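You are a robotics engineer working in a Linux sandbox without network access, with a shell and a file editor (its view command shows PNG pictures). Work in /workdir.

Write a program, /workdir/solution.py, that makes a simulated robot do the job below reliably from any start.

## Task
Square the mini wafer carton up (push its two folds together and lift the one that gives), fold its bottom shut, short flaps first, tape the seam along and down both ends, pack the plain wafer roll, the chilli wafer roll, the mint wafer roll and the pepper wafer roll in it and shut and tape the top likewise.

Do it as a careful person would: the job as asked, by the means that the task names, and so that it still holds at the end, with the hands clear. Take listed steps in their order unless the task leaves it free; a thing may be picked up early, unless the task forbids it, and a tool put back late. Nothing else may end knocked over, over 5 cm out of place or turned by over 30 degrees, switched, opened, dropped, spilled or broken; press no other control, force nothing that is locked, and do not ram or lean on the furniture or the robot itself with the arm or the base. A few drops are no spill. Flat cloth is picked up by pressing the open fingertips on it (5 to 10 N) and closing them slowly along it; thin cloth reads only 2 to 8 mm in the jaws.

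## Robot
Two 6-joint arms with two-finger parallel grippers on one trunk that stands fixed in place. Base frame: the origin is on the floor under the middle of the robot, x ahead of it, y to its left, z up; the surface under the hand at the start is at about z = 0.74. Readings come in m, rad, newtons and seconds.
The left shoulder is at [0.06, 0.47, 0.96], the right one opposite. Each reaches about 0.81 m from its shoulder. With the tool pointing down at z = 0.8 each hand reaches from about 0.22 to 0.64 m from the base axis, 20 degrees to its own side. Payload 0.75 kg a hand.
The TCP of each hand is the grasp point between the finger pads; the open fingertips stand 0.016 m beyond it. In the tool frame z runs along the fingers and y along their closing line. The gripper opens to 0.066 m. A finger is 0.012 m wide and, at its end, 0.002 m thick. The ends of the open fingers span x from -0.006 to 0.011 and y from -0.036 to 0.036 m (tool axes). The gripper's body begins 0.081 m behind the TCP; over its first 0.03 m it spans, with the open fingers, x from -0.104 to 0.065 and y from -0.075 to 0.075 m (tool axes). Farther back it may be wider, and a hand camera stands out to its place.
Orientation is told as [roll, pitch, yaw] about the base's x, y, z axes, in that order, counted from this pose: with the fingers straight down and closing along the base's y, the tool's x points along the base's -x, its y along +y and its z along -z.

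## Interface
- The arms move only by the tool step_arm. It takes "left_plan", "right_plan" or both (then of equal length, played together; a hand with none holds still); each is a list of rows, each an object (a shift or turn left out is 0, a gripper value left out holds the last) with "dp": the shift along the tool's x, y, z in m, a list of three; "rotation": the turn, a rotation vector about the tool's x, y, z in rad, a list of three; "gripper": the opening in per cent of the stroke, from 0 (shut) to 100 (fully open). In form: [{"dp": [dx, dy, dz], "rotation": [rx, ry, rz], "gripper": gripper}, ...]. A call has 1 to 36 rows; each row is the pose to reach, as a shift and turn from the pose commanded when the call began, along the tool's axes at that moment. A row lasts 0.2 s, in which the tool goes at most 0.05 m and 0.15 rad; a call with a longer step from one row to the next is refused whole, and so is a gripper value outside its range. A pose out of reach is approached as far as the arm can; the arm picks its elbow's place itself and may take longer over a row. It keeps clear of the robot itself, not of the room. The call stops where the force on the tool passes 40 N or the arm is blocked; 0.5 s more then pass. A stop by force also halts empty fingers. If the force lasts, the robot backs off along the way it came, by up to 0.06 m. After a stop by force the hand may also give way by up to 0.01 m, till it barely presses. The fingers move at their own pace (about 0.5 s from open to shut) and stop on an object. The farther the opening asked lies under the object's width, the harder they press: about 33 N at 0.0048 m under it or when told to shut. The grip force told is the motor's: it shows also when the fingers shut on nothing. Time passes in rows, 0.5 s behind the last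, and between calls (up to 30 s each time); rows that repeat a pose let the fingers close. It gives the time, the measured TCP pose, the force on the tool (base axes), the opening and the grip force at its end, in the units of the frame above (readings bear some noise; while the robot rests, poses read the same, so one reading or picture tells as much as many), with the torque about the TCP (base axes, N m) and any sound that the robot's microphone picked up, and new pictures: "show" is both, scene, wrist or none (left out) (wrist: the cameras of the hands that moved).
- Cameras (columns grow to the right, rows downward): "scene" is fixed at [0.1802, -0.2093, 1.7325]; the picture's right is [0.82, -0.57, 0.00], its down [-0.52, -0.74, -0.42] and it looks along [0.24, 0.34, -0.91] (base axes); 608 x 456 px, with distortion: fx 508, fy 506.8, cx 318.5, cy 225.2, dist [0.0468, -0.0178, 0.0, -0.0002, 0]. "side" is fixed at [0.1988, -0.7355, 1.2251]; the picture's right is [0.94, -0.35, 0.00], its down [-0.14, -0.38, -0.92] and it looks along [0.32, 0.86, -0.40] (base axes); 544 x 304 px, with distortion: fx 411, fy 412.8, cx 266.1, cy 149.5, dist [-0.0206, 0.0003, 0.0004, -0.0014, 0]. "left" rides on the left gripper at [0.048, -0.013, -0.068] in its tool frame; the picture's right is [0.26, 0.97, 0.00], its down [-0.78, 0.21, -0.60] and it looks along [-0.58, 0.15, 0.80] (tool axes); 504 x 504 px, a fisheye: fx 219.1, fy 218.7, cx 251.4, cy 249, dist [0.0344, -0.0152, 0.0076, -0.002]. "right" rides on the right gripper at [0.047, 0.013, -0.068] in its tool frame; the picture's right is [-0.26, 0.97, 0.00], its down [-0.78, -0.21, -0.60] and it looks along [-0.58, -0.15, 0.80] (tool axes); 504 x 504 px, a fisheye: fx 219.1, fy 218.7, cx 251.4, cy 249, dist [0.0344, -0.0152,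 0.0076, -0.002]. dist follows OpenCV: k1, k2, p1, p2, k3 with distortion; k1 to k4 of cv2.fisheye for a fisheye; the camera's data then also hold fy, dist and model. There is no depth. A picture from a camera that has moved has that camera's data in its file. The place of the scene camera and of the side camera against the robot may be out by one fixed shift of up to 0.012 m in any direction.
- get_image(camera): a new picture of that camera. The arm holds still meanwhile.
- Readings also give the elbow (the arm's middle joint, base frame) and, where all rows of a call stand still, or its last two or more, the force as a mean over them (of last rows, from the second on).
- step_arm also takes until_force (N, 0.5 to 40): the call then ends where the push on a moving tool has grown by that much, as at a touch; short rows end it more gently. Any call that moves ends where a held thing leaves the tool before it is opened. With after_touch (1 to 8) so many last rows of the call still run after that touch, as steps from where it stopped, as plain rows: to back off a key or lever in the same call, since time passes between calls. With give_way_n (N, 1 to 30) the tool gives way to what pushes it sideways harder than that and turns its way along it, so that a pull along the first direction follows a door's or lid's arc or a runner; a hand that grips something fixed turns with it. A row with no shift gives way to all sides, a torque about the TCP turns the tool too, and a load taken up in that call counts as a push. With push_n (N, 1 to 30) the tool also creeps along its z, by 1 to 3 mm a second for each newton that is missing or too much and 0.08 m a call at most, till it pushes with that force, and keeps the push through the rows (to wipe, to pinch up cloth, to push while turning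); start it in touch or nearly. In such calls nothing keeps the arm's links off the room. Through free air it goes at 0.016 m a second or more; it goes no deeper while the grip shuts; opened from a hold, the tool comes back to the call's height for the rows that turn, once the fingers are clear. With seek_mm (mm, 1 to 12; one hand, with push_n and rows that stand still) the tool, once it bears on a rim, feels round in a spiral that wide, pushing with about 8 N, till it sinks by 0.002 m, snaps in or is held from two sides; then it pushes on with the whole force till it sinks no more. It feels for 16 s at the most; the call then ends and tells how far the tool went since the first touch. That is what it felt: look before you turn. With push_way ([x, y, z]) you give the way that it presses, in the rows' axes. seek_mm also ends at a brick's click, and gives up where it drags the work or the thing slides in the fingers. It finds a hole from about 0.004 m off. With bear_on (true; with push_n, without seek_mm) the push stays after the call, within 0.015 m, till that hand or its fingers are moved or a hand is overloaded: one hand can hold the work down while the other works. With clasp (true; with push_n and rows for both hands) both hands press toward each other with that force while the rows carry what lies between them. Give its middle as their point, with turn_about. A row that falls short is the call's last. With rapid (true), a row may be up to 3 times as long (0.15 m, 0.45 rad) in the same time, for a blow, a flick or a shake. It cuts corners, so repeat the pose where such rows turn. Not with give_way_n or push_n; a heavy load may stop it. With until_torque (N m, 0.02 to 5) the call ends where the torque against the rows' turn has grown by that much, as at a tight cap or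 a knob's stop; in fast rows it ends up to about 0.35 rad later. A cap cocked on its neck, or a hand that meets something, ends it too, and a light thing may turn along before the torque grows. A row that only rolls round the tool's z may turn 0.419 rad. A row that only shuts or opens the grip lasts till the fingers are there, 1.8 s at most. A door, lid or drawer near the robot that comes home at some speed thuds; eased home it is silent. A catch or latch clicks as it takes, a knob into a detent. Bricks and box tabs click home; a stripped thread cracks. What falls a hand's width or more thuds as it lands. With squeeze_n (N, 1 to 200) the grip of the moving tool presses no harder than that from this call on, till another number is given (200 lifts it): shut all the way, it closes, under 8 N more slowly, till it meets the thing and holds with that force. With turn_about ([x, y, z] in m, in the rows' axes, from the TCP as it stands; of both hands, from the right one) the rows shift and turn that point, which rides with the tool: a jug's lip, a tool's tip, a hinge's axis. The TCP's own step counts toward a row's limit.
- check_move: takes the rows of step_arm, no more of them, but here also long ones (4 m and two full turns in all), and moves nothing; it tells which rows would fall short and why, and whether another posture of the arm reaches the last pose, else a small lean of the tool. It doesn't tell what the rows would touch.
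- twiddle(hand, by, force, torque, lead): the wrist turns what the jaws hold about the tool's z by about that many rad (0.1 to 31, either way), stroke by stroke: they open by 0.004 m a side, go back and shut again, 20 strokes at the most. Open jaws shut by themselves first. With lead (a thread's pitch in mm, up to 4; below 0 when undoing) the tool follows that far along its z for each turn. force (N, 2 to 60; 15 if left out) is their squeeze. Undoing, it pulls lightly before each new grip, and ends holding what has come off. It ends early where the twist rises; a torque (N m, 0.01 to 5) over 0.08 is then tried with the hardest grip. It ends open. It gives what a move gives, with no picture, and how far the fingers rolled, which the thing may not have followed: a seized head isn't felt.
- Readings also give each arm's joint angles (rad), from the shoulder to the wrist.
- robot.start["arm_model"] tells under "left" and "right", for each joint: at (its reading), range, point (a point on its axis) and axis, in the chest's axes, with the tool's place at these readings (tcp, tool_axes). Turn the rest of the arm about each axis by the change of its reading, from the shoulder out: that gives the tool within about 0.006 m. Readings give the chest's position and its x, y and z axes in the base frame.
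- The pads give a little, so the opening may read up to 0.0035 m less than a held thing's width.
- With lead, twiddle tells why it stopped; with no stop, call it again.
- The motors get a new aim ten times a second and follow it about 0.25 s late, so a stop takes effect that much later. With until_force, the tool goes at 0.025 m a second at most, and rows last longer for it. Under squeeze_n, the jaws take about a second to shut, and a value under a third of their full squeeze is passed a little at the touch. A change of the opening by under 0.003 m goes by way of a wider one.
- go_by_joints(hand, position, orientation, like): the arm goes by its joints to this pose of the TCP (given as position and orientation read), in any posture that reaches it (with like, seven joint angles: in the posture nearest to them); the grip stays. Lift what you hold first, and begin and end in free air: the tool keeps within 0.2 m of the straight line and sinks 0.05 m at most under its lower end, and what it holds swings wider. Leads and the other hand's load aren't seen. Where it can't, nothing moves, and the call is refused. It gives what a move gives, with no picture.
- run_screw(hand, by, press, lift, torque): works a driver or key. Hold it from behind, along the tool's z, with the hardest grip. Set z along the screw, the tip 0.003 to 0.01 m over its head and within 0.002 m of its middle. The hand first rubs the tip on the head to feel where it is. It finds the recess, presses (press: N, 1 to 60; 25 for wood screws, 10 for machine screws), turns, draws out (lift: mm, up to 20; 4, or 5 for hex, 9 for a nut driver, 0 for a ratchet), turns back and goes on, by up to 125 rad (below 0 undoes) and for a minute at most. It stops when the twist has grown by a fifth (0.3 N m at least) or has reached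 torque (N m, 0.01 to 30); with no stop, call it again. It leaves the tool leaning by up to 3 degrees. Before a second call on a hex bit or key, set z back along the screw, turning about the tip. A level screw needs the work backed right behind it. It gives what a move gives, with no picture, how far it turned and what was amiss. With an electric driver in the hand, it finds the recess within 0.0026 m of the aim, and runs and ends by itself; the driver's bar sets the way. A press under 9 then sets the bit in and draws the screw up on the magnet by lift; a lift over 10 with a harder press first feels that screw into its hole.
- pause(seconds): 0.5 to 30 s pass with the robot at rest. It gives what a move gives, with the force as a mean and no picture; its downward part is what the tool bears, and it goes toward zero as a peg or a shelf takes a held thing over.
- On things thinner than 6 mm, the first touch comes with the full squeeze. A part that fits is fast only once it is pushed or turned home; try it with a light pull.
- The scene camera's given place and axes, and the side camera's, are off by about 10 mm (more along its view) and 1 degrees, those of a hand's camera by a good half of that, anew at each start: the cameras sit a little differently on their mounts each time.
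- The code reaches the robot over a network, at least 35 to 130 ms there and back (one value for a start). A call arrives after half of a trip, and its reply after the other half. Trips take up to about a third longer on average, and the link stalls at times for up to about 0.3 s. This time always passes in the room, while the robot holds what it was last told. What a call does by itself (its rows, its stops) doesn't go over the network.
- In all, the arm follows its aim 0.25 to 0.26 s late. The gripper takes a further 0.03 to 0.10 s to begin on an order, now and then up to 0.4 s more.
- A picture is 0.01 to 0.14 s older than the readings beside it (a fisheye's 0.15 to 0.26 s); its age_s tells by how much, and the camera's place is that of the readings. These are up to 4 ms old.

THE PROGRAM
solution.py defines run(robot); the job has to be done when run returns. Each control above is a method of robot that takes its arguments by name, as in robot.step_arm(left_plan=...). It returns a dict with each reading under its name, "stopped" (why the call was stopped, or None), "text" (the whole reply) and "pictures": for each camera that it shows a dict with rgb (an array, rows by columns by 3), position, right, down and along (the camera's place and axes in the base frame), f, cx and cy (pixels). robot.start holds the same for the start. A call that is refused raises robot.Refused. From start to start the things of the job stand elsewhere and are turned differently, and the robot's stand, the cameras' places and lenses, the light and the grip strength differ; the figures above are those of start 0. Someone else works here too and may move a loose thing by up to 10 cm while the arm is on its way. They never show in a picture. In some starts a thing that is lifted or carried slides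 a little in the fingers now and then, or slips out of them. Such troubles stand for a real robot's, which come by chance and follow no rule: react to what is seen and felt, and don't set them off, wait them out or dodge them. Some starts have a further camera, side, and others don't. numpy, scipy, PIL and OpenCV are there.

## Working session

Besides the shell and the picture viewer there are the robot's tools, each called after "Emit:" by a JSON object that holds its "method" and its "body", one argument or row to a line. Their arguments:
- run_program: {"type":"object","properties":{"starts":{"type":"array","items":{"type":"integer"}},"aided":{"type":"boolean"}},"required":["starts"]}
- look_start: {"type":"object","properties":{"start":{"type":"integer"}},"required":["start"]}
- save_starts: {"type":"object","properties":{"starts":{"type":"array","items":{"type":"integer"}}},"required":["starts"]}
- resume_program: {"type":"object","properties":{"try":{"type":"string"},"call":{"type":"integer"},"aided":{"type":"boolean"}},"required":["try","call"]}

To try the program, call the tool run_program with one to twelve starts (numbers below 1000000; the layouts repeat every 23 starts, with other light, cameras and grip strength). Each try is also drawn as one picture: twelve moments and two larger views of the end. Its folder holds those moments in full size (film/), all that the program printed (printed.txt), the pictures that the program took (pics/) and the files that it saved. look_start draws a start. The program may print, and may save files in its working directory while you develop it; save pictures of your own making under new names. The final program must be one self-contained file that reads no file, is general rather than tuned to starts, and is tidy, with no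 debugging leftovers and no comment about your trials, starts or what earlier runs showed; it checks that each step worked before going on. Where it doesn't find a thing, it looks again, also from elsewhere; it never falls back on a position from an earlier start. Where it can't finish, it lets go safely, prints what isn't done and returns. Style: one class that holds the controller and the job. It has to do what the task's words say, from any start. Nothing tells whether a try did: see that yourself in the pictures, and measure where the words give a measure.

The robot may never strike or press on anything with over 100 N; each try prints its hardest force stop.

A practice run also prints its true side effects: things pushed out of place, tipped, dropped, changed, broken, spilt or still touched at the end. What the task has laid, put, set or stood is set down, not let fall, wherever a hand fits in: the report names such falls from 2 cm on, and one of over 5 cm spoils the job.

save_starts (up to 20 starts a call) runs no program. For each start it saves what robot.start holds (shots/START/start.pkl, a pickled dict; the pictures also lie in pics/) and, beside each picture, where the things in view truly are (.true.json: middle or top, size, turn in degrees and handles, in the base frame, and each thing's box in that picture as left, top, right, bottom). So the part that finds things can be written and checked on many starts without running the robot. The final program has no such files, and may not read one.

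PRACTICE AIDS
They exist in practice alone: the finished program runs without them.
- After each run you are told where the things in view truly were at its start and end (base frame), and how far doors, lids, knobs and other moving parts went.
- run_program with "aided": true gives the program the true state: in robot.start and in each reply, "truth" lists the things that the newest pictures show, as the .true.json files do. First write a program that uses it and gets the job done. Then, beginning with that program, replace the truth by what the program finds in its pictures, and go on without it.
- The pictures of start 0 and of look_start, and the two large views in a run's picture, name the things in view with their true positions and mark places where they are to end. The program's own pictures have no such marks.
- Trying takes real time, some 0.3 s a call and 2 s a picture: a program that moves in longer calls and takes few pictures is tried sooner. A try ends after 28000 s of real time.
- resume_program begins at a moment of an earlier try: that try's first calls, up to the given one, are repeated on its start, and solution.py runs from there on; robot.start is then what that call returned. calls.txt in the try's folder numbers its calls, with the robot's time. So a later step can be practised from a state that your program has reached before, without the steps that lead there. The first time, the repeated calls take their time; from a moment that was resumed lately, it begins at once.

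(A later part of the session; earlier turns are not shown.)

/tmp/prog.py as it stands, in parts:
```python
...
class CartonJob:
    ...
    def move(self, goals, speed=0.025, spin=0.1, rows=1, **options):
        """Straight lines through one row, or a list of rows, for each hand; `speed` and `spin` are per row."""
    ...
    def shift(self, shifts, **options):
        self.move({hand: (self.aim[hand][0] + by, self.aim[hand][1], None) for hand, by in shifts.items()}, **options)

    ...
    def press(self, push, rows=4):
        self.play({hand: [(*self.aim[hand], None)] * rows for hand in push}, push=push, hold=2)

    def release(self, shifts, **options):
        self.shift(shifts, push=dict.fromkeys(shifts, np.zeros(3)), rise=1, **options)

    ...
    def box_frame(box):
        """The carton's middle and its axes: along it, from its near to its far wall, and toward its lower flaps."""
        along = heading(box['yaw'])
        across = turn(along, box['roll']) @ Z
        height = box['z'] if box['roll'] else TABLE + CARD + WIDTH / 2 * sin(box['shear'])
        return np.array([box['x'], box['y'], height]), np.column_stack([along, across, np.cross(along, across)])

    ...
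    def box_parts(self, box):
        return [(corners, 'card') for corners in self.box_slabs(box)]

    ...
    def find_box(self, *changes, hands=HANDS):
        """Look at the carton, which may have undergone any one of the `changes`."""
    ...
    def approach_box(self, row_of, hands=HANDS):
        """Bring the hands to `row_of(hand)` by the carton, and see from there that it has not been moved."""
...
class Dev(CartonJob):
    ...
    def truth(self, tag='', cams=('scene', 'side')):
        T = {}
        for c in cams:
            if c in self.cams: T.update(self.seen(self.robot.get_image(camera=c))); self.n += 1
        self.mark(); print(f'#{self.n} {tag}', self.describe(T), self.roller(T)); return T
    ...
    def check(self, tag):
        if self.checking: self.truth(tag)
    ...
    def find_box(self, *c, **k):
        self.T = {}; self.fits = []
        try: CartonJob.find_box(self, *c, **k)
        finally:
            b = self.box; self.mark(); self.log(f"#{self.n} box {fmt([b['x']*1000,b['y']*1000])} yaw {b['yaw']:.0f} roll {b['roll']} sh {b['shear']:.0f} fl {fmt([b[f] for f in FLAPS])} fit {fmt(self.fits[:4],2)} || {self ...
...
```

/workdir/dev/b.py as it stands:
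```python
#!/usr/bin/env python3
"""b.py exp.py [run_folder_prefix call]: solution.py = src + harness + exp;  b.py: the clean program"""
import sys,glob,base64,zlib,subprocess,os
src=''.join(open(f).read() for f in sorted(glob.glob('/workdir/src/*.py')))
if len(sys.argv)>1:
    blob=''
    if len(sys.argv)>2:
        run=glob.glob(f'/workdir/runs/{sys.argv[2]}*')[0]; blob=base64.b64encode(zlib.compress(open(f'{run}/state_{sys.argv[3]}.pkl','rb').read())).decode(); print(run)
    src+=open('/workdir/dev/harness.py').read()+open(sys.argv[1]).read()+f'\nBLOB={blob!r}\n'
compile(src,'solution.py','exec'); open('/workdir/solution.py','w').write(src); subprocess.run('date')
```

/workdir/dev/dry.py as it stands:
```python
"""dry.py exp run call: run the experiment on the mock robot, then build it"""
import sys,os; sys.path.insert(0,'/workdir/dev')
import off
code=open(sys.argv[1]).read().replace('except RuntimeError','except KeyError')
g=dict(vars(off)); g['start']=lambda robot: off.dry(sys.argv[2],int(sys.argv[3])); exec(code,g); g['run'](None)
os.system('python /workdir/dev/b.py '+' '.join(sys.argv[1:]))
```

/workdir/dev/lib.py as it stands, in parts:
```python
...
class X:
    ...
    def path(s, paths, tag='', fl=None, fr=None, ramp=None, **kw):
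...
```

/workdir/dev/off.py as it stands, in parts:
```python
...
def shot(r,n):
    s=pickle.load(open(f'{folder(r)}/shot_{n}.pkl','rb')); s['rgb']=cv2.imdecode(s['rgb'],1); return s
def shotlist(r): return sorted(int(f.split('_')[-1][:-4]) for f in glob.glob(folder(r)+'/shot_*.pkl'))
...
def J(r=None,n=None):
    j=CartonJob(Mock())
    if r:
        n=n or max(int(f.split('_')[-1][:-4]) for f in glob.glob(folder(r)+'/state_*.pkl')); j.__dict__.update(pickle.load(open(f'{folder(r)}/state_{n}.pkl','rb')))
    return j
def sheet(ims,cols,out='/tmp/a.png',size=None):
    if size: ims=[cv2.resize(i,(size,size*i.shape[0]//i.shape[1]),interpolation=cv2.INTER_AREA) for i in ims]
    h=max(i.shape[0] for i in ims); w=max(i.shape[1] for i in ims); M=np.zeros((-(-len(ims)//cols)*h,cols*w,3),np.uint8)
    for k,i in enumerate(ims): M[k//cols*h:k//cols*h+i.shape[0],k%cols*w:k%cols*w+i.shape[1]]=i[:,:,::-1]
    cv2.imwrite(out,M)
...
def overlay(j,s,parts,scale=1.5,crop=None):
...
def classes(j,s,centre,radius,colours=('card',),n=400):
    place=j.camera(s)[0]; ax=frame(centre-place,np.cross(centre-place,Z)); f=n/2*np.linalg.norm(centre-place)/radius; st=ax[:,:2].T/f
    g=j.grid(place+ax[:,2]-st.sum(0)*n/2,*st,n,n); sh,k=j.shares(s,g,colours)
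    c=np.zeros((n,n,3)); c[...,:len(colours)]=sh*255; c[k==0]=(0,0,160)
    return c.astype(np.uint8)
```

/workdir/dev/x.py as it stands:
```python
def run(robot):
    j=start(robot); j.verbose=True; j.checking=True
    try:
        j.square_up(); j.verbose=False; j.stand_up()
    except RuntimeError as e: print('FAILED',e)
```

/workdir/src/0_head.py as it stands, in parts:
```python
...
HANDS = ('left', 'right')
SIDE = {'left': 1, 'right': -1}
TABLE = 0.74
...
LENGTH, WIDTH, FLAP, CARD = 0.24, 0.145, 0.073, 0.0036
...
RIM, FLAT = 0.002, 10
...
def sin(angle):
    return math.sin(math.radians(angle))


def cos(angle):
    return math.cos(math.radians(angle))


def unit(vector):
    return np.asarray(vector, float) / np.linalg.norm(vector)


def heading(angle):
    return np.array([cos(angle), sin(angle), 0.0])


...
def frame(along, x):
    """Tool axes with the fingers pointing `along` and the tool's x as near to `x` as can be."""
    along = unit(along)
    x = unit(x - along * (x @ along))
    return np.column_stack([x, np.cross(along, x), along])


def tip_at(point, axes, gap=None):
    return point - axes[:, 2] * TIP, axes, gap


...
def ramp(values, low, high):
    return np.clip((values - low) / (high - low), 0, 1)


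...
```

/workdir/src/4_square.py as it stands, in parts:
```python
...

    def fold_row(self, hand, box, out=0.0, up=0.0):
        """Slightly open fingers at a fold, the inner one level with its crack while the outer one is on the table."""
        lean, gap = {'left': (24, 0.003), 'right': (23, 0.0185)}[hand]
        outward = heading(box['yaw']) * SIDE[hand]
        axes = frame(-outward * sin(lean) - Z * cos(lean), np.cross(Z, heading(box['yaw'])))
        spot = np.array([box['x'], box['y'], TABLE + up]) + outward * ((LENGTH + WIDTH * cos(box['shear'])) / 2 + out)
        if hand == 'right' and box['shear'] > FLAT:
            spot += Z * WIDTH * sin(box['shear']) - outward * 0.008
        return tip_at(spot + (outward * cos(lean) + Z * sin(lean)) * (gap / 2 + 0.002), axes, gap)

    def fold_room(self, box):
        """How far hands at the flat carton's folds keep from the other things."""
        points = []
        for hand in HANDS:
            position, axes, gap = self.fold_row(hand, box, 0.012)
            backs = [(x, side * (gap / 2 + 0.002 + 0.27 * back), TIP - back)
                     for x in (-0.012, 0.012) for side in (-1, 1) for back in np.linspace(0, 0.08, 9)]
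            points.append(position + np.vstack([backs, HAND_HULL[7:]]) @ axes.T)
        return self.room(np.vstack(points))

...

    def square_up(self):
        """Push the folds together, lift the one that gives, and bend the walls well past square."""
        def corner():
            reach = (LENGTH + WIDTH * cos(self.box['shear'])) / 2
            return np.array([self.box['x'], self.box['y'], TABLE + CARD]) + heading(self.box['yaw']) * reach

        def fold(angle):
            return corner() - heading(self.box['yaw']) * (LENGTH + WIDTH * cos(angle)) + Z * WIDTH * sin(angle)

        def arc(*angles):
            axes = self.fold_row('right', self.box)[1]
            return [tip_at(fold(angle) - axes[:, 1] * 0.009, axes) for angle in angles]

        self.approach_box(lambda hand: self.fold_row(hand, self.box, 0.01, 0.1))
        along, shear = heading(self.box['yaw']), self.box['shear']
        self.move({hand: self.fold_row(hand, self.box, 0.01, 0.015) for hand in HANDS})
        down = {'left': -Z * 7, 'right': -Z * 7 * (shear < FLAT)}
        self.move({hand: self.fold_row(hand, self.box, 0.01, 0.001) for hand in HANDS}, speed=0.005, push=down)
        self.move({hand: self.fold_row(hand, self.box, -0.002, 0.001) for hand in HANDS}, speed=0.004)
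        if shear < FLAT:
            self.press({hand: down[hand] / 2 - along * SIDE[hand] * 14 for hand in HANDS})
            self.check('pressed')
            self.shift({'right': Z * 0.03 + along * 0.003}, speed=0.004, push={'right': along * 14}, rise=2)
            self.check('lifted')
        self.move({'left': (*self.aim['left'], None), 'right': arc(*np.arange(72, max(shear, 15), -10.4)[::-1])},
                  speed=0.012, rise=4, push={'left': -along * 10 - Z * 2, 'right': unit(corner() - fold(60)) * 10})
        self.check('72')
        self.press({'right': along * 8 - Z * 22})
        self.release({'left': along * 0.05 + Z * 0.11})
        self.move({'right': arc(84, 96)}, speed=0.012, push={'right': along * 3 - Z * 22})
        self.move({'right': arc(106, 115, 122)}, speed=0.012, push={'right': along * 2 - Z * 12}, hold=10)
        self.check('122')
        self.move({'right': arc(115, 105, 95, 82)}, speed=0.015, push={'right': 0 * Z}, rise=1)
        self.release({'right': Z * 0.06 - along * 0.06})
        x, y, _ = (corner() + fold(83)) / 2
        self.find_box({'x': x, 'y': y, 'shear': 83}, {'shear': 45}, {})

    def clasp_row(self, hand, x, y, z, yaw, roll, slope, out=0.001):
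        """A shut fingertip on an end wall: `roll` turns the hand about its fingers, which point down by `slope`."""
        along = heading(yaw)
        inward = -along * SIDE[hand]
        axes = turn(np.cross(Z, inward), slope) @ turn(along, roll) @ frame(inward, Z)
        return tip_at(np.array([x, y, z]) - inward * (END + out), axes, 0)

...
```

Emit:
{"method": "resume_program", "body": {
  "try": "076_start0",
  "call": 48,
  "aided": true
}}

```text
start 0: the program ran to its end; ended at 122 s after 6 calls; force stops 1, the hardest at 44 N; side effects: none; picture: runs/081_start0/film.png
truly, at the start (base frame, m): plain wafer roll middle [0.23, 0.271, 0.765], turned -89.0 degrees; mini wafer carton inside top [0.435, 0.072, 0.816], turned -104.0 degrees; chilli wafer roll middle [0.305, 0.28, 0.765], turned -93.0 degrees; mint wafer roll middle [0.423, 0.352, 0.765], turned -86.0 degrees; pepper wafer roll middle [0.518, 0.318, 0.765], turned -118.0 degrees; mini wafer carton back bottom flap middle [0.358, -0.058, 0.751], turned to 0.0 degrees (shut 90.0, open 0.0); mini wafer carton front bottom flap middle [0.393, 0.083, 0.742], turned to 0.0 degrees (shut 90.0, open 0.0); mini wafer carton right bottom flap middle [0.35, -0.105, 0.744], turned to -0.0 degrees (shut 90.0, open 0.0); mini wafer carton left bottom flap middle [0.409, 0.128, 0.748], turned to 0.0 degrees (shut 90.0, open 0.0); mini wafer carton back wall middle [0.433, -0.077, 0.751], turned to 178.0 degrees (shut 90.0, open 0.0); mini wafer carton right wall middle [0.421, -0.123, 0.744], turned to 2.0 degrees (shut 90.0, open 0.0); mini wafer carton left wall middle [0.48, 0.11, 0.748], turned to 2.0 degrees (shut 90.0, open 0.0); mini wafer carton back top flap middle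 [0.508, -0.096, 0.751], turned to 0.0 degrees (shut 90.0, open 0.0); mini wafer carton right top flap middle [0.492, -0.141, 0.744], turned to -0.0 degrees (shut 90.0, open 0.0); mini wafer carton front top flap middle [0.544, 0.044, 0.742], turned to 0.0 degrees (shut 90.0, open 0.0); mini wafer carton left top flap middle [0.552, 0.092, 0.748], turned to 0.0 degrees (shut 90.0, open 0.0)
truly, at the end (base frame, m): mini wafer carton middle [0.367, 0.031, 0.742], turned -95.0 degrees; plain wafer roll middle [0.23, 0.271, 0.765], turned -89.0 degrees; mini wafer carton inside top [0.332, 0.034, 0.816], turned -95.0 degrees; chilli wafer roll middle [0.305, 0.28, 0.765], turned -93.0 degrees; mint wafer roll middle [0.423, 0.352, 0.765], turned -86.0 degrees; pepper wafer roll middle [0.518, 0.318, 0.765], turned -118.0 degrees; red tape gun middle [0.384, -0.326, 0.769], turned 10.0 degrees; mini wafer carton left wall middle [0.37, 0.079, 0.748], turned to 2.0 degrees (shut 90.0, open 0.0); mini wafer carton right wall middle [0.351, -0.161, 0.744], turned to 2.0 degrees (shut 90.0, open 0.0); mini wafer carton left bottom flap middle [0.297, 0.085, 0.748], turned to 0.0 degrees (shut 90.0, open 0.0); mini wafer carton left top flap middle [0.444, 0.073, 0.748], turned to 0.0 degrees (shut 90.0, open 0.0); mini wafer carton right bottom flap middle [0.278, -0.155, 0.744], turned to 0.0 degrees (shut 90.0, open 0.0); mini wafer carton right top flap middle [0.425, -0.167, 0.744], turned to -0.0 degrees (shut 90.0, open 0.0); mini wafer carton back wall middle [0.355, -0.113, 0.751], turned to 178.0 degrees (shut 90.0, open 0.0); mini wafer carton front bottom flap middle [0.289, 0.037, 0.742], turned to 0.1 degrees (shut 90.0, open 0.0); mini wafer carton front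 top flap middle [0.444, 0.025, 0.742], turned to 0.1 degrees (shut 90.0, open 0.0)
truly, parts that move: mini wafer carton back bottom flap turns from 90 (shut) to 0 (open) degrees: 0 at the start, 0 to 0 on the way, 0 at the end; mini wafer carton front bottom flap turns from 90 (shut) to 0 (open) degrees: 0 at the start, 0 to 0.1 on the way, 0.1 at the end; mini wafer carton right bottom flap turns from 90 (shut) to 0 (open) degrees: -0 at the start, -0 to -0 on the way, 0 at the end; mini wafer carton left bottom flap turns from 90 (shut) to 0 (open) degrees: 0 at the start, 0 to 0 on the way, 0 at the end; mini wafer carton back wall turns from 90 (shut) to 0 (open) degrees: 178 at the start, 178 to 178 on the way, 178 at the end; mini wafer carton right wall turns from 90 (shut) to 0 (open) degrees: 2 at the start, 2 to 2 on the way, 2 at the end; mini wafer carton left wall turns from 90 (shut) to 0 (open) degrees: 2 at the start, 2 to 2 on the way, 2 at the end; mini wafer carton back top flap turns from 90 (shut) to 0 (open) degrees: 0 at the start, 0 to 0 on the way, 0 at the end
#51 approach 0.001 0.958
#52 square_up |l 369,166,755 e=-1,1,-1 F=1,-1,2 g=2/0 |r 339,-253,760 e=1,-1,1 F=0,0,1 g=19/0 
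#53 square_up |l 368,169,741 e=-2,4,-2 F=-6,6,14 g=2/0 |r 335,-255,744 e=-2,-3,-1 F=-8,-7,15 g=19/1 
#54 square_up |l 370,164,742 e=0,0,0 F=-1,-2,2 g=2/0 |r 337,-251,745 e=0,0,0 F=-5,-3,13 g=23/0  STOP stopped in row 4 (right hand): the force on the tool passed its limit 
FAILED stopped in row 4 (right hand): the force on the tool passed its limit at 44 N (the readings are from after the stop); the commanded pose is now the measured one
```

```bash
cd /workdir && python - <<'EOF'
s=open('src/4_square.py').read()
a=s.index('    def fold_row('); b=s.index('    def fold_room(')
s=s[:a]+'''    def fold_row(self, hand, box, out=0.0, up=0.0):
        """Leaning fingertips `out` from a fold and `up` over the table; they straddle a fold that has already risen."""
        outward, risen = heading(box['yaw']) * SIDE[hand], hand == 'right' and box['shear'] > FLAT
        spot = np.array([box['x'], box['y'], TABLE + 0.0015 + up]) \\
            + outward * ((LENGTH + WIDTH * cos(box['shear'])) / 2 + 0.003 + out)
        axes = frame(-outward * sin(23) - Z * cos(23), heading(box['yaw'] + 90))
        return tip_at(spot + (Z * (WIDTH * sin(box['shear']) - 0.004) - outward * 0.008) * risen, axes,
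                      0.0185 if risen else 0.003)

'''+s[b:]
a=s.index('    def square_up(self):'); b=s.index('    def clasp_row(')
s=s[:a]+'''    def square_up(self):
        """Push the folds together, lift the one that gives, and bend the walls well past square."""
        self.approach_box(lambda hand: self.fold_row(hand, self.box, 0.008, 0.1))
        box, along, flat = self.box, heading(self.box['yaw']), self.box['shear'] < FLAT
        corner = np.array([box['x'], box['y'], TABLE + CARD]) + along * ((LENGTH + WIDTH * cos(box['shear'])) / 2 + 0.008)
        axes = self.aim['right'][1]

        def fold(angle):
            return corner - along * (LENGTH + WIDTH * cos(angle)) + Z * WIDTH * sin(angle)

        def arc(*angles):
            gaps = [0.003 + 0.0155 * round(2 * ramp(angle, 40, 70)) / 2 if flat else 0.0185 for angle in angles]
            return [tip_at(fold(angle) + axes[:, 1] * (-gap / 2 if flat else 0.005), axes, gap)
                    for angle, gap in zip(angles, gaps)]

        self.move({hand: self.fold_row(hand, box, 0.008, 0.02) for hand in HANDS})
        self.move({'left': self.fold_row('left', box, 0.008, 0.001), 'right': self.fold_row('right', box, 0.008, 0.004)},
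                  speed=0.005, push={'left': -Z * 6})
        self.move({'right': self.fold_row('right', box, -0.01, 0.004)}, speed=0.004)
        self.press({'left': -along * 9 - Z * 6, 'right': along * (14 if flat else 2)})
        if flat:
            self.check('pressed')
            self.shift({'right': -Z * 0.004}, speed=0.002, hold=2)
            self.shift({'right': Z * 0.034 + along * 0.003}, speed=0.004)
            self.check('lifted')
        self.move({'right': arc(*np.arange(72, max(box['shear'], 15), -10.4)[::-1])}, speed=0.012, rise=4,
                  push={'right': unit(corner - fold(60)) * 10})
        self.check('72')
        self.press({'right': along * 8 - Z * 22})
        self.release({'left': along * 0.05 + Z * 0.11})
        self.move({'right': arc(84, 96)}, speed=0.012, push={'right': along * 3 - Z * 22})
        self.move({'right': arc(106, 115, 122)}, speed=0.012, push={'right': along * 2 - Z * 12}, hold=10)
        self.check('122')
        self.move({'right': arc(115, 105, 95, 82)}, speed=0.015, push={'right': 0 * Z}, rise=1)
        self.release({'right': Z * 0.06 - along * 0.06})
        x, y, _ = (corner + fold(83)) / 2
        self.find_box({'x': x, 'y': y, 'shear': 83}, {'shear': 45}, {})

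'''+s[b:]
open('src/4_square.py','w').write(s)
EOF
python dev/dry.py dev/x.py 076_start0 48
```

```text
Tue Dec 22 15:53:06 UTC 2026
/workdir/runs/076_start0
```

Emit:
{"method": "resume_program", "body": {
  "try": "076_start0",
  "call": 48,
  "aided": true
}}

```text
start 0: the program ran to its end; ended at 187 s after 42 calls; force stops 0; side effects: none; picture: runs/082_start0/film.png
truly, at the start (base frame, m): plain wafer roll middle [0.23, 0.271, 0.765], turned -89.0 degrees; mini wafer carton inside top [0.435, 0.072, 0.816], turned -104.0 degrees; chilli wafer roll middle [0.305, 0.28, 0.765], turned -93.0 degrees; mint wafer roll middle [0.423, 0.352, 0.765], turned -86.0 degrees; pepper wafer roll middle [0.518, 0.318, 0.765], turned -118.0 degrees; mini wafer carton back bottom flap middle [0.358, -0.058, 0.751], turned to 0.0 degrees (shut 90.0, open 0.0); mini wafer carton front bottom flap middle [0.393, 0.083, 0.742], turned to 0.0 degrees (shut 90.0, open 0.0); mini wafer carton right bottom flap middle [0.35, -0.105, 0.744], turned to -0.0 degrees (shut 90.0, open 0.0); mini wafer carton left bottom flap middle [0.409, 0.128, 0.748], turned to 0.0 degrees (shut 90.0, open 0.0); mini wafer carton back wall middle [0.433, -0.077, 0.751], turned to 178.0 degrees (shut 90.0, open 0.0); mini wafer carton right wall middle [0.421, -0.123, 0.744], turned to 2.0 degrees (shut 90.0, open 0.0); mini wafer carton left wall middle [0.48, 0.11, 0.748], turned to 2.0 degrees (shut 90.0, open 0.0); mini wafer carton back top flap middle [0.508, -0.096, 0.751], turned to 0.0 degrees (shut 90.0, open 0.0); mini wafer carton right top flap middle [0.492, -0.141, 0.744], turned to -0.0 degrees (shut 90.0, open 0.0); mini wafer carton front top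 flap middle [0.544, 0.044, 0.742], turned to 0.0 degrees (shut 90.0, open 0.0); mini wafer carton left top flap middle [0.552, 0.092, 0.748], turned to 0.0 degrees (shut 90.0, open 0.0)
truly, at the end (base frame, m): mini wafer carton middle [0.3, -0.042, 0.854], turned -90.0 degrees; plain wafer roll middle [0.23, 0.271, 0.765], turned -89.0 degrees; mini wafer carton inside top [0.374, -0.042, 0.889], turned -90.0 degrees; chilli wafer roll middle [0.305, 0.28, 0.765], turned -93.0 degrees; mint wafer roll middle [0.423, 0.352, 0.765], turned -86.0 degrees; pepper wafer roll middle [0.518, 0.318, 0.765], turned -118.0 degrees; mini wafer carton left bottom flap middle [0.374, 0.073, 0.928], turned to 0.0 degrees (shut 90.0, open 0.0); mini wafer carton right bottom flap middle [0.374, -0.171, 0.928], turned to 0.0 degrees (shut 90.0, open 0.0); mini wafer carton left wall middle [0.374, 0.073, 0.854], turned to 84.5 degrees (shut 90.0, open 0.0); mini wafer carton back bottom flap middle [0.448, -0.056, 0.932], turned to 0.0 degrees (shut 90.0, open 0.0); mini wafer carton front bottom flap middle [0.3, -0.042, 0.932], turned to 0.2 degrees (shut 90.0, open 0.0); mini wafer carton right wall middle [0.374, -0.171, 0.854], turned to 84.5 degrees (shut 90.0, open 0.0); mini wafer carton back wall middle [0.448, -0.056, 0.854], turned to 95.5 degrees (shut 90.0, open 0.0); mini wafer carton left top flap middle [0.374, 0.073, 0.78], turned to 0.0 degrees (shut 90.0, open 0.0); mini wafer carton right top flap middle [0.374, -0.171, 0.78], turned to -0.0 degrees (shut 90.0, open 0.0); red tape gun middle [0.385, -0.327, 0.769], turned 10.0 degrees
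truly, parts that move: mini wafer carton back bottom flap turns from 90 (shut) to 0 (open) degrees: 0 at the start, 0 to 0 on the way, 0 at the end; mini wafer carton front bottom flap turns from 90 (shut) to 0 (open) degrees: 0 at the start, 0 to 0.2 on the way, 0.2 at the end; mini wafer carton right bottom flap turns from 90 (shut) to 0 (open) degrees: -0 at the start, -0 to -0 on the way, 0 at the end; mini wafer carton left bottom flap turns from 90 (shut) to 0 (open) degrees: 0 at the start, 0 to 0 on the way, 0 at the end; mini wafer carton back wall turns from 90 (shut) to 0 (open) degrees: 178 at the start, 45 to 178 on the way, 95.5 at the end; mini wafer carton right wall turns from 90 (shut) to 0 (open) degrees: 2 at the start, 2 to 135 on the way, 84.5 at the end; mini wafer carton left wall turns from 90 (shut) to 0 (open) degrees: 2 at the start, 2 to 135 on the way, 84.5 at the end; mini wafer carton back top flap turns from 90 (shut) to 0 (open) degrees: 0 at the start, 0 to 0 on the way, -0 at the end
#51 approach 0.001 0.964
#52 square_up |l 370,165,761 e=-1,2,-1 F=-0,1,1 g=2/0 |r 340,-245,761 e=1,-2,-0 F=1,0,2 g=2/0 
#53 square_up |l 367,166,741 e=-3,3,-1 F=-8,11,17 g=3/1 |r 339,-245,744 e=-0,-2,-1 F=-2,-1,2 g=2/0 
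#54 square_up |r 342,-225,746 e=2,0,1 F=-2,-1,1 g=2/0 
#55 square_up |l 367,167,741 e=-3,4,-2 F=-9,19,18 g=1/0 |r 344,-220,748 e=4,5,3 F=-3,-12,2 g=0/0 
#57 pressed wall 2 bot 0/0/0/0 top ?/0/0/? c=362,-28,746 yaw -94 tilt 0 
#58 square_up |r 344,-219,747 e=4,6,5 F=-5,-19,11 g=0/0 
#59 square_up |r 344,-215,779 e=3,6,3 F=-2,-10,-2 g=1/0 
#61 lifted wall 15 bot 0/0/0/0 top ?/0/0/-0 c=362,-25,762 yaw -95 tilt 0 
#62 square_up |r 346,-130,878 e=-1,3,-0 F=-5,-10,3 g=17/0 
#64 72 wall 74 bot 0/?/0/0 top 0/0/0/-0 c=364,20,814 yaw -95 tilt 1 
#65 square_up |r 346,-130,878 e=-1,3,0 F=1,-8,24 g=19/1 
#66 square_up |l 375,213,851 e=1,1,-2 F=0,-1,-2 g=2/0 
#67 square_up |r 351,-75,884 e=-1,-3,-1 F=1,-2,20 g=20/4 
#68 square_up |r 357,-25,853 e=1,-13,-10 F=-6,-19,16 g=17/0 
#70 122 wall 135 bot 0/0/0/0 top 0/?/0/-0 c=371,56,811 yaw -96 tilt 5 
#71 square_up |r 348,-107,884 e=-1,1,1 F=3,3,1 g=19/0 
#72 square_up |r 344,-168,943 e=-0,-0,-1 F=2,3,-1 g=19/0 
#75 box 359,20 yaw 85 roll 0 sh 86 fl 0,0,0,0 fit 0.66,0.67,0.15,0.66 || wall 84 bot ?/0/0/0 top ?/0/0/-0 c=366,23,816 yaw -95 tilt 0
#78 approach 0.004 0.660
#84 turned wall 82 bot 0/0/0/0 top ?/0/0/-0 c=374,-49,899 yaw -90 tilt 88 
#90 box 368,-48 yaw 90 roll 90 sh 84 fl -0,-0,-1,0 fit 0.76,0.19 || wall 84 bot 0/0/0/0 top ?/?/0/-0 c=374,-49,854 yaw -90 tilt 90
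```

```bash
cd /workdir && python dev/dry.py dev/x.py 076_start9 115
```

```text
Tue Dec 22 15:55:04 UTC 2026
/workdir/runs/076_start9
```

Emit:
{"method": "resume_program", "body": {
  "try": "076_start9",
  "call": 115,
  "aided": true
}}

```text
start 9: the program ran to its end; ended at 238 s after 14 calls; force stops 1, the hardest at 40 N; side effects: mixed case right is still touched; mixed case back is still touched; mixed case left is still touched; mixed case does not stay where it was left; picture: runs/083_start9/film.png
truly, at the start (base frame, m): mini wafer carton middle [0.365, 0.032, 0.742], turned -90.0 degrees; plain wafer roll middle [0.25, 0.27, 0.765], turned -88.0 degrees; mini wafer carton inside top [0.33, 0.032, 0.816], turned -90.0 degrees; chilli wafer roll middle [0.336, 0.262, 0.765], turned -93.0 degrees; mint wafer roll middle [0.422, 0.27, 0.765], turned -89.0 degrees; pepper wafer roll middle [0.508, 0.262, 0.765], turned -92.0 degrees; mini wafer carton front bottom flap middle [0.287, 0.032, 0.742], turned to 0.0 degrees (shut 90.0, open 0.0); mini wafer carton left bottom flap middle [0.291, 0.08, 0.748], turned to 0.0 degrees (shut 90.0, open 0.0); mini wafer carton left wall middle [0.365, 0.08, 0.748], turned to 2.0 degrees (shut 90.0, open 0.0); mini wafer carton back bottom flap middle [0.287, -0.112, 0.751], turned to 0.0 degrees (shut 90.0, open 0.0); mini wafer carton back wall middle [0.365, -0.112, 0.751], turned to 178.0 degrees (shut 90.0, open 0.0); mini wafer carton front top flap middle [0.443, 0.032, 0.742], turned to 0.0 degrees (shut 90.0, open 0.0); mini wafer carton left top flap middle [0.439, 0.08, 0.748], turned to 0.0 degrees (shut 90.0, open 0.0); mini wafer carton right bottom flap middle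 [0.291, -0.16, 0.744], turned to -0.0 degrees (shut 90.0, open 0.0); mini wafer carton right wall middle [0.365, -0.16, 0.744], turned to 2.0 degrees (shut 90.0, open 0.0); mini wafer carton back top flap middle [0.443, -0.112, 0.751], turned to 0.0 degrees (shut 90.0, open 0.0)
truly, at the end (base frame, m): mini wafer carton middle [0.383, 0.029, 0.753], turned -95.0 degrees; plain wafer roll middle [0.25, 0.27, 0.765], turned -88.0 degrees; mini wafer carton inside top [0.348, 0.025, 0.827], turned -95.0 degrees; chilli wafer roll middle [0.336, 0.262, 0.765], turned -93.0 degrees; mint wafer roll middle [0.422, 0.272, 0.765], turned -89.0 degrees; pepper wafer roll middle [0.508, 0.262, 0.765], turned -92.0 degrees; mini wafer carton left wall middle [0.396, 0.195, 0.821], turned to 135.0 degrees (shut 90.0, open 0.0); mini wafer carton right wall middle [0.377, -0.045, 0.801], turned to 135.0 degrees (shut 90.0, open 0.0); mini wafer carton left top flap middle [0.47, 0.19, 0.821], turned to 0.1 degrees (shut 90.0, open 0.0); mini wafer carton left bottom flap middle [0.323, 0.201, 0.821], turned to 0.1 degrees (shut 90.0, open 0.0); mini wafer carton right top flap middle [0.45, -0.051, 0.801], turned to -0.2 degrees (shut 90.0, open 0.0); mini wafer carton right bottom flap middle [0.304, -0.04, 0.801], turned to -0.0 degrees (shut 90.0, open 0.0); mini wafer carton back wall middle [0.39, 0.121, 0.869], turned to 45.0 degrees (shut 90.0, open 0.0); mini wafer carton front top flap middle [0.46, 0.023, 0.753], turned to 0.2 degrees (shut 90.0, open 0.0); mini wafer carton front bottom flap middle [0.306, 0.035, 0.753], turned to 0.5 degrees (shut 90.0, open 0.0); mini wafer carton back top flap middle [0.468, 0.115, 0.868], turned to 0.5 degrees (shut 90.0, open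 0.0)
truly, parts that move: mini wafer carton front bottom flap turns from 90 (shut) to 0 (open) degrees: 0 at the start, 0 to 0.5 on the way, 0.5 at the end; mini wafer carton left bottom flap turns from 90 (shut) to 0 (open) degrees: 0 at the start, 0 to 0.1 on the way, 0.1 at the end; mini wafer carton left wall turns from 90 (shut) to 0 (open) degrees: 2 at the start, 2 to 135 on the way, 135 at the end; mini wafer carton back bottom flap turns from 90 (shut) to 0 (open) degrees: 0 at the start, 0 to 0.3 on the way, 0.3 at the end; mini wafer carton back wall turns from 90 (shut) to 0 (open) degrees: 178 at the start, 45 to 178 on the way, 45 at the end; mini wafer carton front top flap turns from 90 (shut) to 0 (open) degrees: 0 at the start, 0 to 0.2 on the way, 0.2 at the end; mini wafer carton left top flap turns from 90 (shut) to 0 (open) degrees: 0 at the start, 0 to 0.1 on the way, 0.1 at the end; mini wafer carton right bottom flap turns from 90 (shut) to 0 (open) degrees: -0 at the start, -0 to -0 on the way, -0 at the end
#118 approach 0.003 0.965
#119 square_up |l 386,192,761 e=-1,2,-1 F=1,-2,1 g=3/0 |r 370,-156,869 e=-0,1,1 F=0,-0,2 g=18/0 
#120 square_up |l 383,193,741 e=-4,3,-1 F=-10,7,16 g=2/0 |r 370,-156,853 e=-1,1,0 F=1,-0,3 g=18/0 
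#121 square_up |r 373,-139,853 e=2,0,1 F=-3,-3,-0 g=18/0 
#122 square_up |l 383,193,741 e=-4,3,-1 F=-8,16,21 g=2/0 |r 372,-138,854 e=1,1,2 F=-3,-5,2 g=18/0 
#123 square_up |r 370,-86,884 e=-3,7,1 F=-4,-8,2 g=19/2 
#125 72 wall 74 bot 0/0/0/-0 top 0/0/0/-0 c=382,43,814 yaw -94 tilt 0 
#126 square_up |r 370,-87,882 e=-3,6,-1 F=0,-7,28 g=19/2 
#127 square_up |l 390,239,853 e=0,-1,1 F=-1,-0,-3 g=2/0 
#128 square_up |r 373,-33,889 e=-3,0,-0 F=-2,-2,20 g=20/6 
#129 square_up |r 377,10,858 e=0,0,0 F=0,-1,2 g=19/1  STOP stopped in row 8 (right hand): the force on the tool passed its limit 
FAILED stopped in row 8 (right hand): the force on the tool passed its limit at 40 N (the readings are from after the stop); the commanded pose is now the measured one
```

```bash
cd /workdir && cp src/4_square.py /tmp/4.bak && python - <<'EOF'
s=open('src/4_square.py').read()
s=s.replace("""        self.move({'right': arc(106, 115, 122)}, speed=0.012, push={'right': along * 2 - Z * 12}, hold=10)
        self.check('122')
""","""        for a in (104, 109, 113, 117, 121):
            self.move({'right': arc(a)}, speed=0.012, push={'right': along * 2 - Z * 12}, hold=2)
            self.truth(a, ('scene',))
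""")
open('src/4_square.py','w').write(s)
EOF
python dev/b.py dev/x.py 076_start5 48; cp /tmp/4.bak src/4_square.py
```

```text
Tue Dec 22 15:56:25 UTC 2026
/workdir/runs/076_start5
```

Emit:
{"method": "resume_program", "body": {
  "try": "076_start5",
  "call": 48,
  "aided": true
}}

```text
start 5: the program ran to its end; ended at 185 s after 52 calls; force stops 0; side effects: none; picture: runs/084_start5/film.png
truly, at the start (base frame, m): mini wafer carton middle [0.28, 0.056, 0.742], turned -79.0 degrees; plain wafer roll middle [0.25, 0.296, 0.765], turned -82.0 degrees; mini wafer carton inside top [0.246, 0.049, 0.816], turned -79.0 degrees; chilli wafer roll middle [0.336, 0.269, 0.765], turned -85.0 degrees; mint wafer roll middle [0.425, 0.275, 0.765], turned -80.0 degrees; pepper wafer roll middle [0.524, 0.305, 0.765], turned -82.0 degrees; mini wafer carton left wall middle [0.27, 0.102, 0.748], turned to 2.0 degrees (shut 90.0, open 0.0); mini wafer carton left top flap middle [0.343, 0.117, 0.748], turned to 0.0 degrees (shut 90.0, open 0.0); mini wafer carton front top flap middle [0.356, 0.071, 0.742], turned to 0.0 degrees (shut 90.0, open 0.0); mini wafer carton left bottom flap middle [0.198, 0.088, 0.748], turned to 0.0 degrees (shut 90.0, open 0.0); mini wafer carton front bottom flap middle [0.204, 0.04, 0.742], turned to 0.0 degrees (shut 90.0, open 0.0); mini wafer carton back wall middle [0.308, -0.087, 0.751], turned to 178.0 degrees (shut 90.0, open 0.0); mini wafer carton back top flap middle [0.385, -0.071, 0.751], turned to 0.0 degrees (shut 90.0, open 0.0); mini wafer carton back bottom flap middle [0.232, -0.102, 0.751], turned to 0.0 degrees (shut 90.0, open 0.0)
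truly, at the end (base frame, m): mini wafer carton middle [0.291, -0.035, 0.854], turned -90.0 degrees; plain wafer roll middle [0.25, 0.296, 0.765], turned -82.0 degrees; mini wafer carton inside top [0.365, -0.034, 0.889], turned -90.0 degrees; chilli wafer roll middle [0.336, 0.269, 0.765], turned -85.0 degrees; mint wafer roll middle [0.425, 0.275, 0.765], turned -80.0 degrees; pepper wafer roll middle [0.524, 0.305, 0.765], turned -82.0 degrees; mini wafer carton right bottom flap middle [0.365, -0.165, 0.928], turned to 0.0 degrees (shut 90.0, open 0.0); mini wafer carton left bottom flap middle [0.365, 0.078, 0.928], turned to 0.0 degrees (shut 90.0, open 0.0); mini wafer carton front bottom flap middle [0.291, -0.035, 0.932], turned to 0.2 degrees (shut 90.0, open 0.0); mini wafer carton right wall middle [0.365, -0.165, 0.854], turned to 82.6 degrees (shut 90.0, open 0.0); mini wafer carton left wall middle [0.365, 0.078, 0.854], turned to 82.6 degrees (shut 90.0, open 0.0); mini wafer carton back bottom flap middle [0.439, -0.052, 0.932], turned to 0.0 degrees (shut 90.0, open 0.0); mini wafer carton back wall middle [0.439, -0.052, 0.854], turned to 97.4 degrees (shut 90.0, open 0.0); mini wafer carton right top flap middle [0.365, -0.165, 0.78], turned to -0.0 degrees (shut 90.0, open 0.0); mini wafer carton left top flap middle [0.365, 0.078, 0.78], turned to 0.0 degrees (shut 90.0, open 0.0); mini wafer carton front top flap middle [0.291, -0.035, 0.776], turned to 0.4 degrees (shut 90.0, open 0.0)
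truly, parts that move: mini wafer carton left wall turns from 90 (shut) to 0 (open) degrees: 2 at the start, 2 to 135 on the way, 82.6 at the end; mini wafer carton left top flap turns from 90 (shut) to 0 (open) degrees: 0 at the start, 0 to 0 on the way, 0 at the end; mini wafer carton front top flap turns from 90 (shut) to 0 (open) degrees: 0 at the start, 0 to 0.4 on the way, 0.4 at the end; mini wafer carton left bottom flap turns from 90 (shut) to 0 (open) degrees: 0 at the start, 0 to 0 on the way, 0 at the end; mini wafer carton front bottom flap turns from 90 (shut) to 0 (open) degrees: 0 at the start, 0 to 0.2 on the way, 0.2 at the end; mini wafer carton back wall turns from 90 (shut) to 0 (open) degrees: 178 at the start, 45 to 178 on the way, 97.4 at the end; mini wafer carton back top flap turns from 90 (shut) to 0 (open) degrees: 0 at the start, 0 to 0 on the way, 0 at the end; mini wafer carton back bottom flap turns from 90 (shut) to 0 (open) degrees: 0 at the start, 0 to 0 on the way, 0 at the end
#51 approach 0.001 0.854
#52 square_up |l 383,122,761 e=-1,1,-1 F=1,0,1 g=3/0 |r 348,-287,762 e=1,-2,1 F=2,-1,2 g=3/0 
#53 square_up |l 380,124,739 e=-3,3,-3 F=-3,5,9 g=3/0 |r 349,-286,746 e=1,-2,0 F=-0,-0,1 g=3/0 
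#54 square_up |r 351,-267,746 e=2,-0,1 F=-2,-3,2 g=3/0 
#55 square_up |l 381,125,739 e=-2,4,-4 F=-5,17,10 g=1/0 |r 351,-264,747 e=2,3,1 F=-3,-14,1 g=1/0 
#57 pressed wall 2 bot 0/0/0/0 top ?/0/0/? c=366,-66,746 yaw -94 tilt 0 
#58 square_up |r 353,-263,746 e=4,3,4 F=-5,-21,10 g=0/0 
#59 square_up |r 352,-260,779 e=2,4,3 F=-0,-13,-1 g=1/0 
#61 lifted wall 15 bot 0/?/0/0 top 0/0/0/? c=366,-64,763 yaw -95 tilt 0 
#62 square_up |r 356,-174,877 e=-1,0,-1 F=-5,-16,4 g=17/0 
#64 72 wall 74 bot 0/?/0/0 top 0/0/0/-0 c=368,-20,814 yaw -95 tilt 1 
#65 square_up |r 356,-176,875 e=-1,-1,-2 F=-1,-10,23 g=19/0 
#66 square_up |l 389,170,853 e=1,-1,0 F=3,-3,-2 g=3/0 
#67 square_up |r 361,-117,881 e=-1,-2,-3 F=1,-2,21 g=20/4 
#68 square_up |r 364,-94,878 e=-0,1,-3 F=1,0,12 g=20/3 
#69 104 wall 106 bot ?/0/0/0 top 0/0/0/-0 c=372,21,814 yaw -96 tilt 0 
#70 square_up |r 365,-84,874 e=-1,-1,-3 F=-0,-2,12 g=20/2 
#71 109 wall 110 bot ?/0/0/0 top 0/0/0/-0 c=372,26,812 yaw -96 tilt 0 
#72 square_up |r 365,-77,871 e=-1,-3,-2 F=-3,-6,14 g=19/0 
#73 113 wall 114 bot ?/0/0/0 top 0/0/0/-0 c=374,29,812 yaw -96 tilt 1 
#74 square_up |r 365,-73,852 e=-2,-8,-17 F=-3,-8,4 g=18/0 
#75 117 wall 135 bot 0/0/0/0 top 0/?/0/-0 c=373,14,812 yaw -96 tilt 6 
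#76 square_up |r 369,-69,851 e=2,-13,-13 F=-7,-17,11 g=17/0 
#77 121 wall 135 bot 0/0/0/0 top 0/?/0/-0 c=376,18,811 yaw -96 tilt 6 
#78 square_up |r 358,-150,883 e=-1,0,-1 F=4,3,-0 g=19/0 
#79 square_up |r 354,-212,944 e=0,-2,0 F=4,3,-1 g=19/0 
#82 box 372,-18 yaw 85 roll 0 sh 80 fl 0,0,0,0 fit 0.87,0.87,0.13 || wall 80 bot 0/0/0/0 top ?/0/0/-0 c=370,-14,815 yaw -95 tilt 0
#85 approach 0.001 0.851
#91 turned wall 80 bot 0/0/0/0 top ?/0/0/-0 c=365,-42,901 yaw -90 tilt 89 
#100 box 368,-48 yaw 90 roll 90 sh 82 fl -2,-32,-1,0 fit 0.40,0.08,0.22,0.20 || wall 83 bot 0/0/0/0 top 0/?/0/-0 c=365,-44,854 yaw -90 tilt 90
```

```bash
cd /workdir && cat > /tmp/v.py <<'EOF'
import sys; sys.path.insert(0,'/workdir/dev')
from off import *
r=sys.argv[1]; j=J(r,int(sys.argv[2])); ns=[int(a) for a in sys.argv[3:]] or shotlist(r)[-4:]
print(shotlist(r)[-12:], j.white, {k:round(float(v),3) for k,v in j.box.items()})
ims=[]
for n in ns:
    s=shot(r,n); ims+= [overlay(j,s,j.box_parts(j.box),1.5), classes(j,s,j.box_frame(j.box)[0],0.23)]
sheet(ims,4)
EOF
python /tmp/v.py 084 100 95 96 99 100
```

```text
[50, 51, 81, 82, 84, 85, 96, 97, 99, 100] {'left': array([-0.0087,  0.0348]), 'right': array([0.    , 0.0244])} {'x': 0.368, 'y': -0.048, 'z': 0.854, 'yaw': 90.265, 'roll': 90.0, 'shear': 82.318, 'lower': 0.0, 'near': -1.668, 'far': -32.3, 'left': -0.8, 'right': 0.157}Traceback (most recent call last):
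  File "/tmp/v.py", line 7, in <module>
    s=shot(r,n); ims+= [overlay(j,s,j.box_parts(j.box),1.5), classes(j,s,j.box_frame(j.box)[0],0.23)]
  File "/workdir/dev/off.py", line 7, in shot
    s=pickle.load(open(f'{folder(r)}/shot_{n}.pkl','rb')); s['rgb']=cv2.imdecode(s['rgb'],1); return s
                  ~~~~^^^^^^^^^^^^^^^^^^^^^^^^^^^^^^^^^^
FileNotFoundError: [Errno 2] No such file or directory: '/workdir/runs/084_start5/shot_95.pkl'
```

View /tmp/a.png

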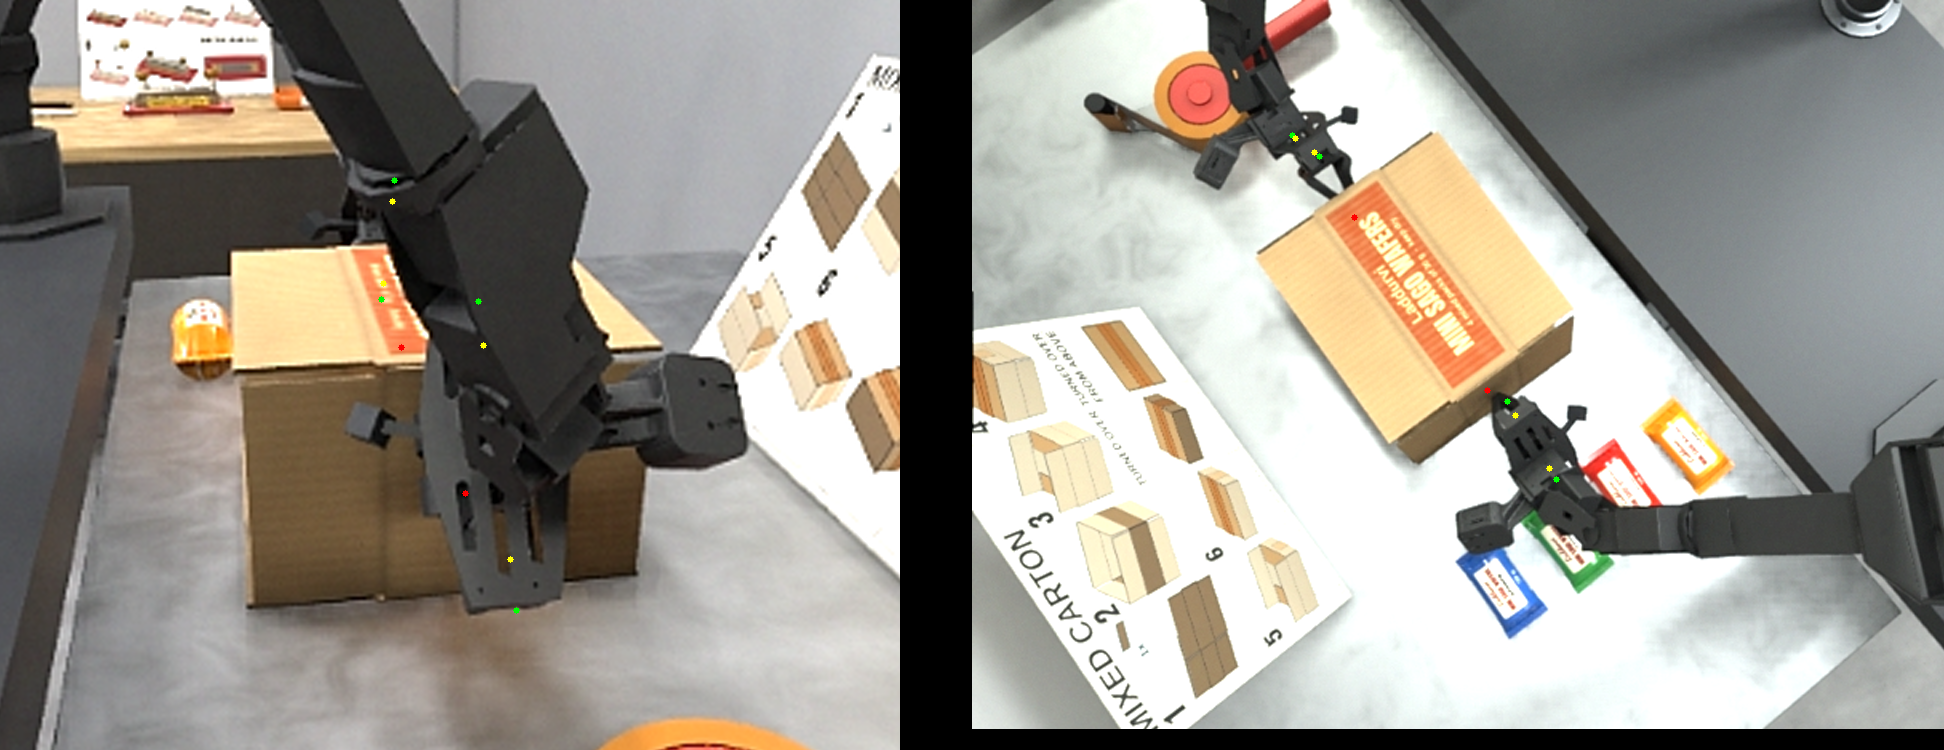

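```bash
cd /workdir && python /tmp/v.py 084 100
```

```text
[50, 51, 81, 82, 84, 85, 96, 97, 99, 100] {'left': array([-0.0087,  0.0348]), 'right': array([0.    , 0.0244])} {'x': 0.368, 'y': -0.048, 'z': 0.854, 'yaw': 90.265, 'roll': 90.0, 'shear': 82.318, 'lower': 0.0, 'near': -1.668, 'far': -32.3, 'left': -0.8, 'right': 0.157}
```

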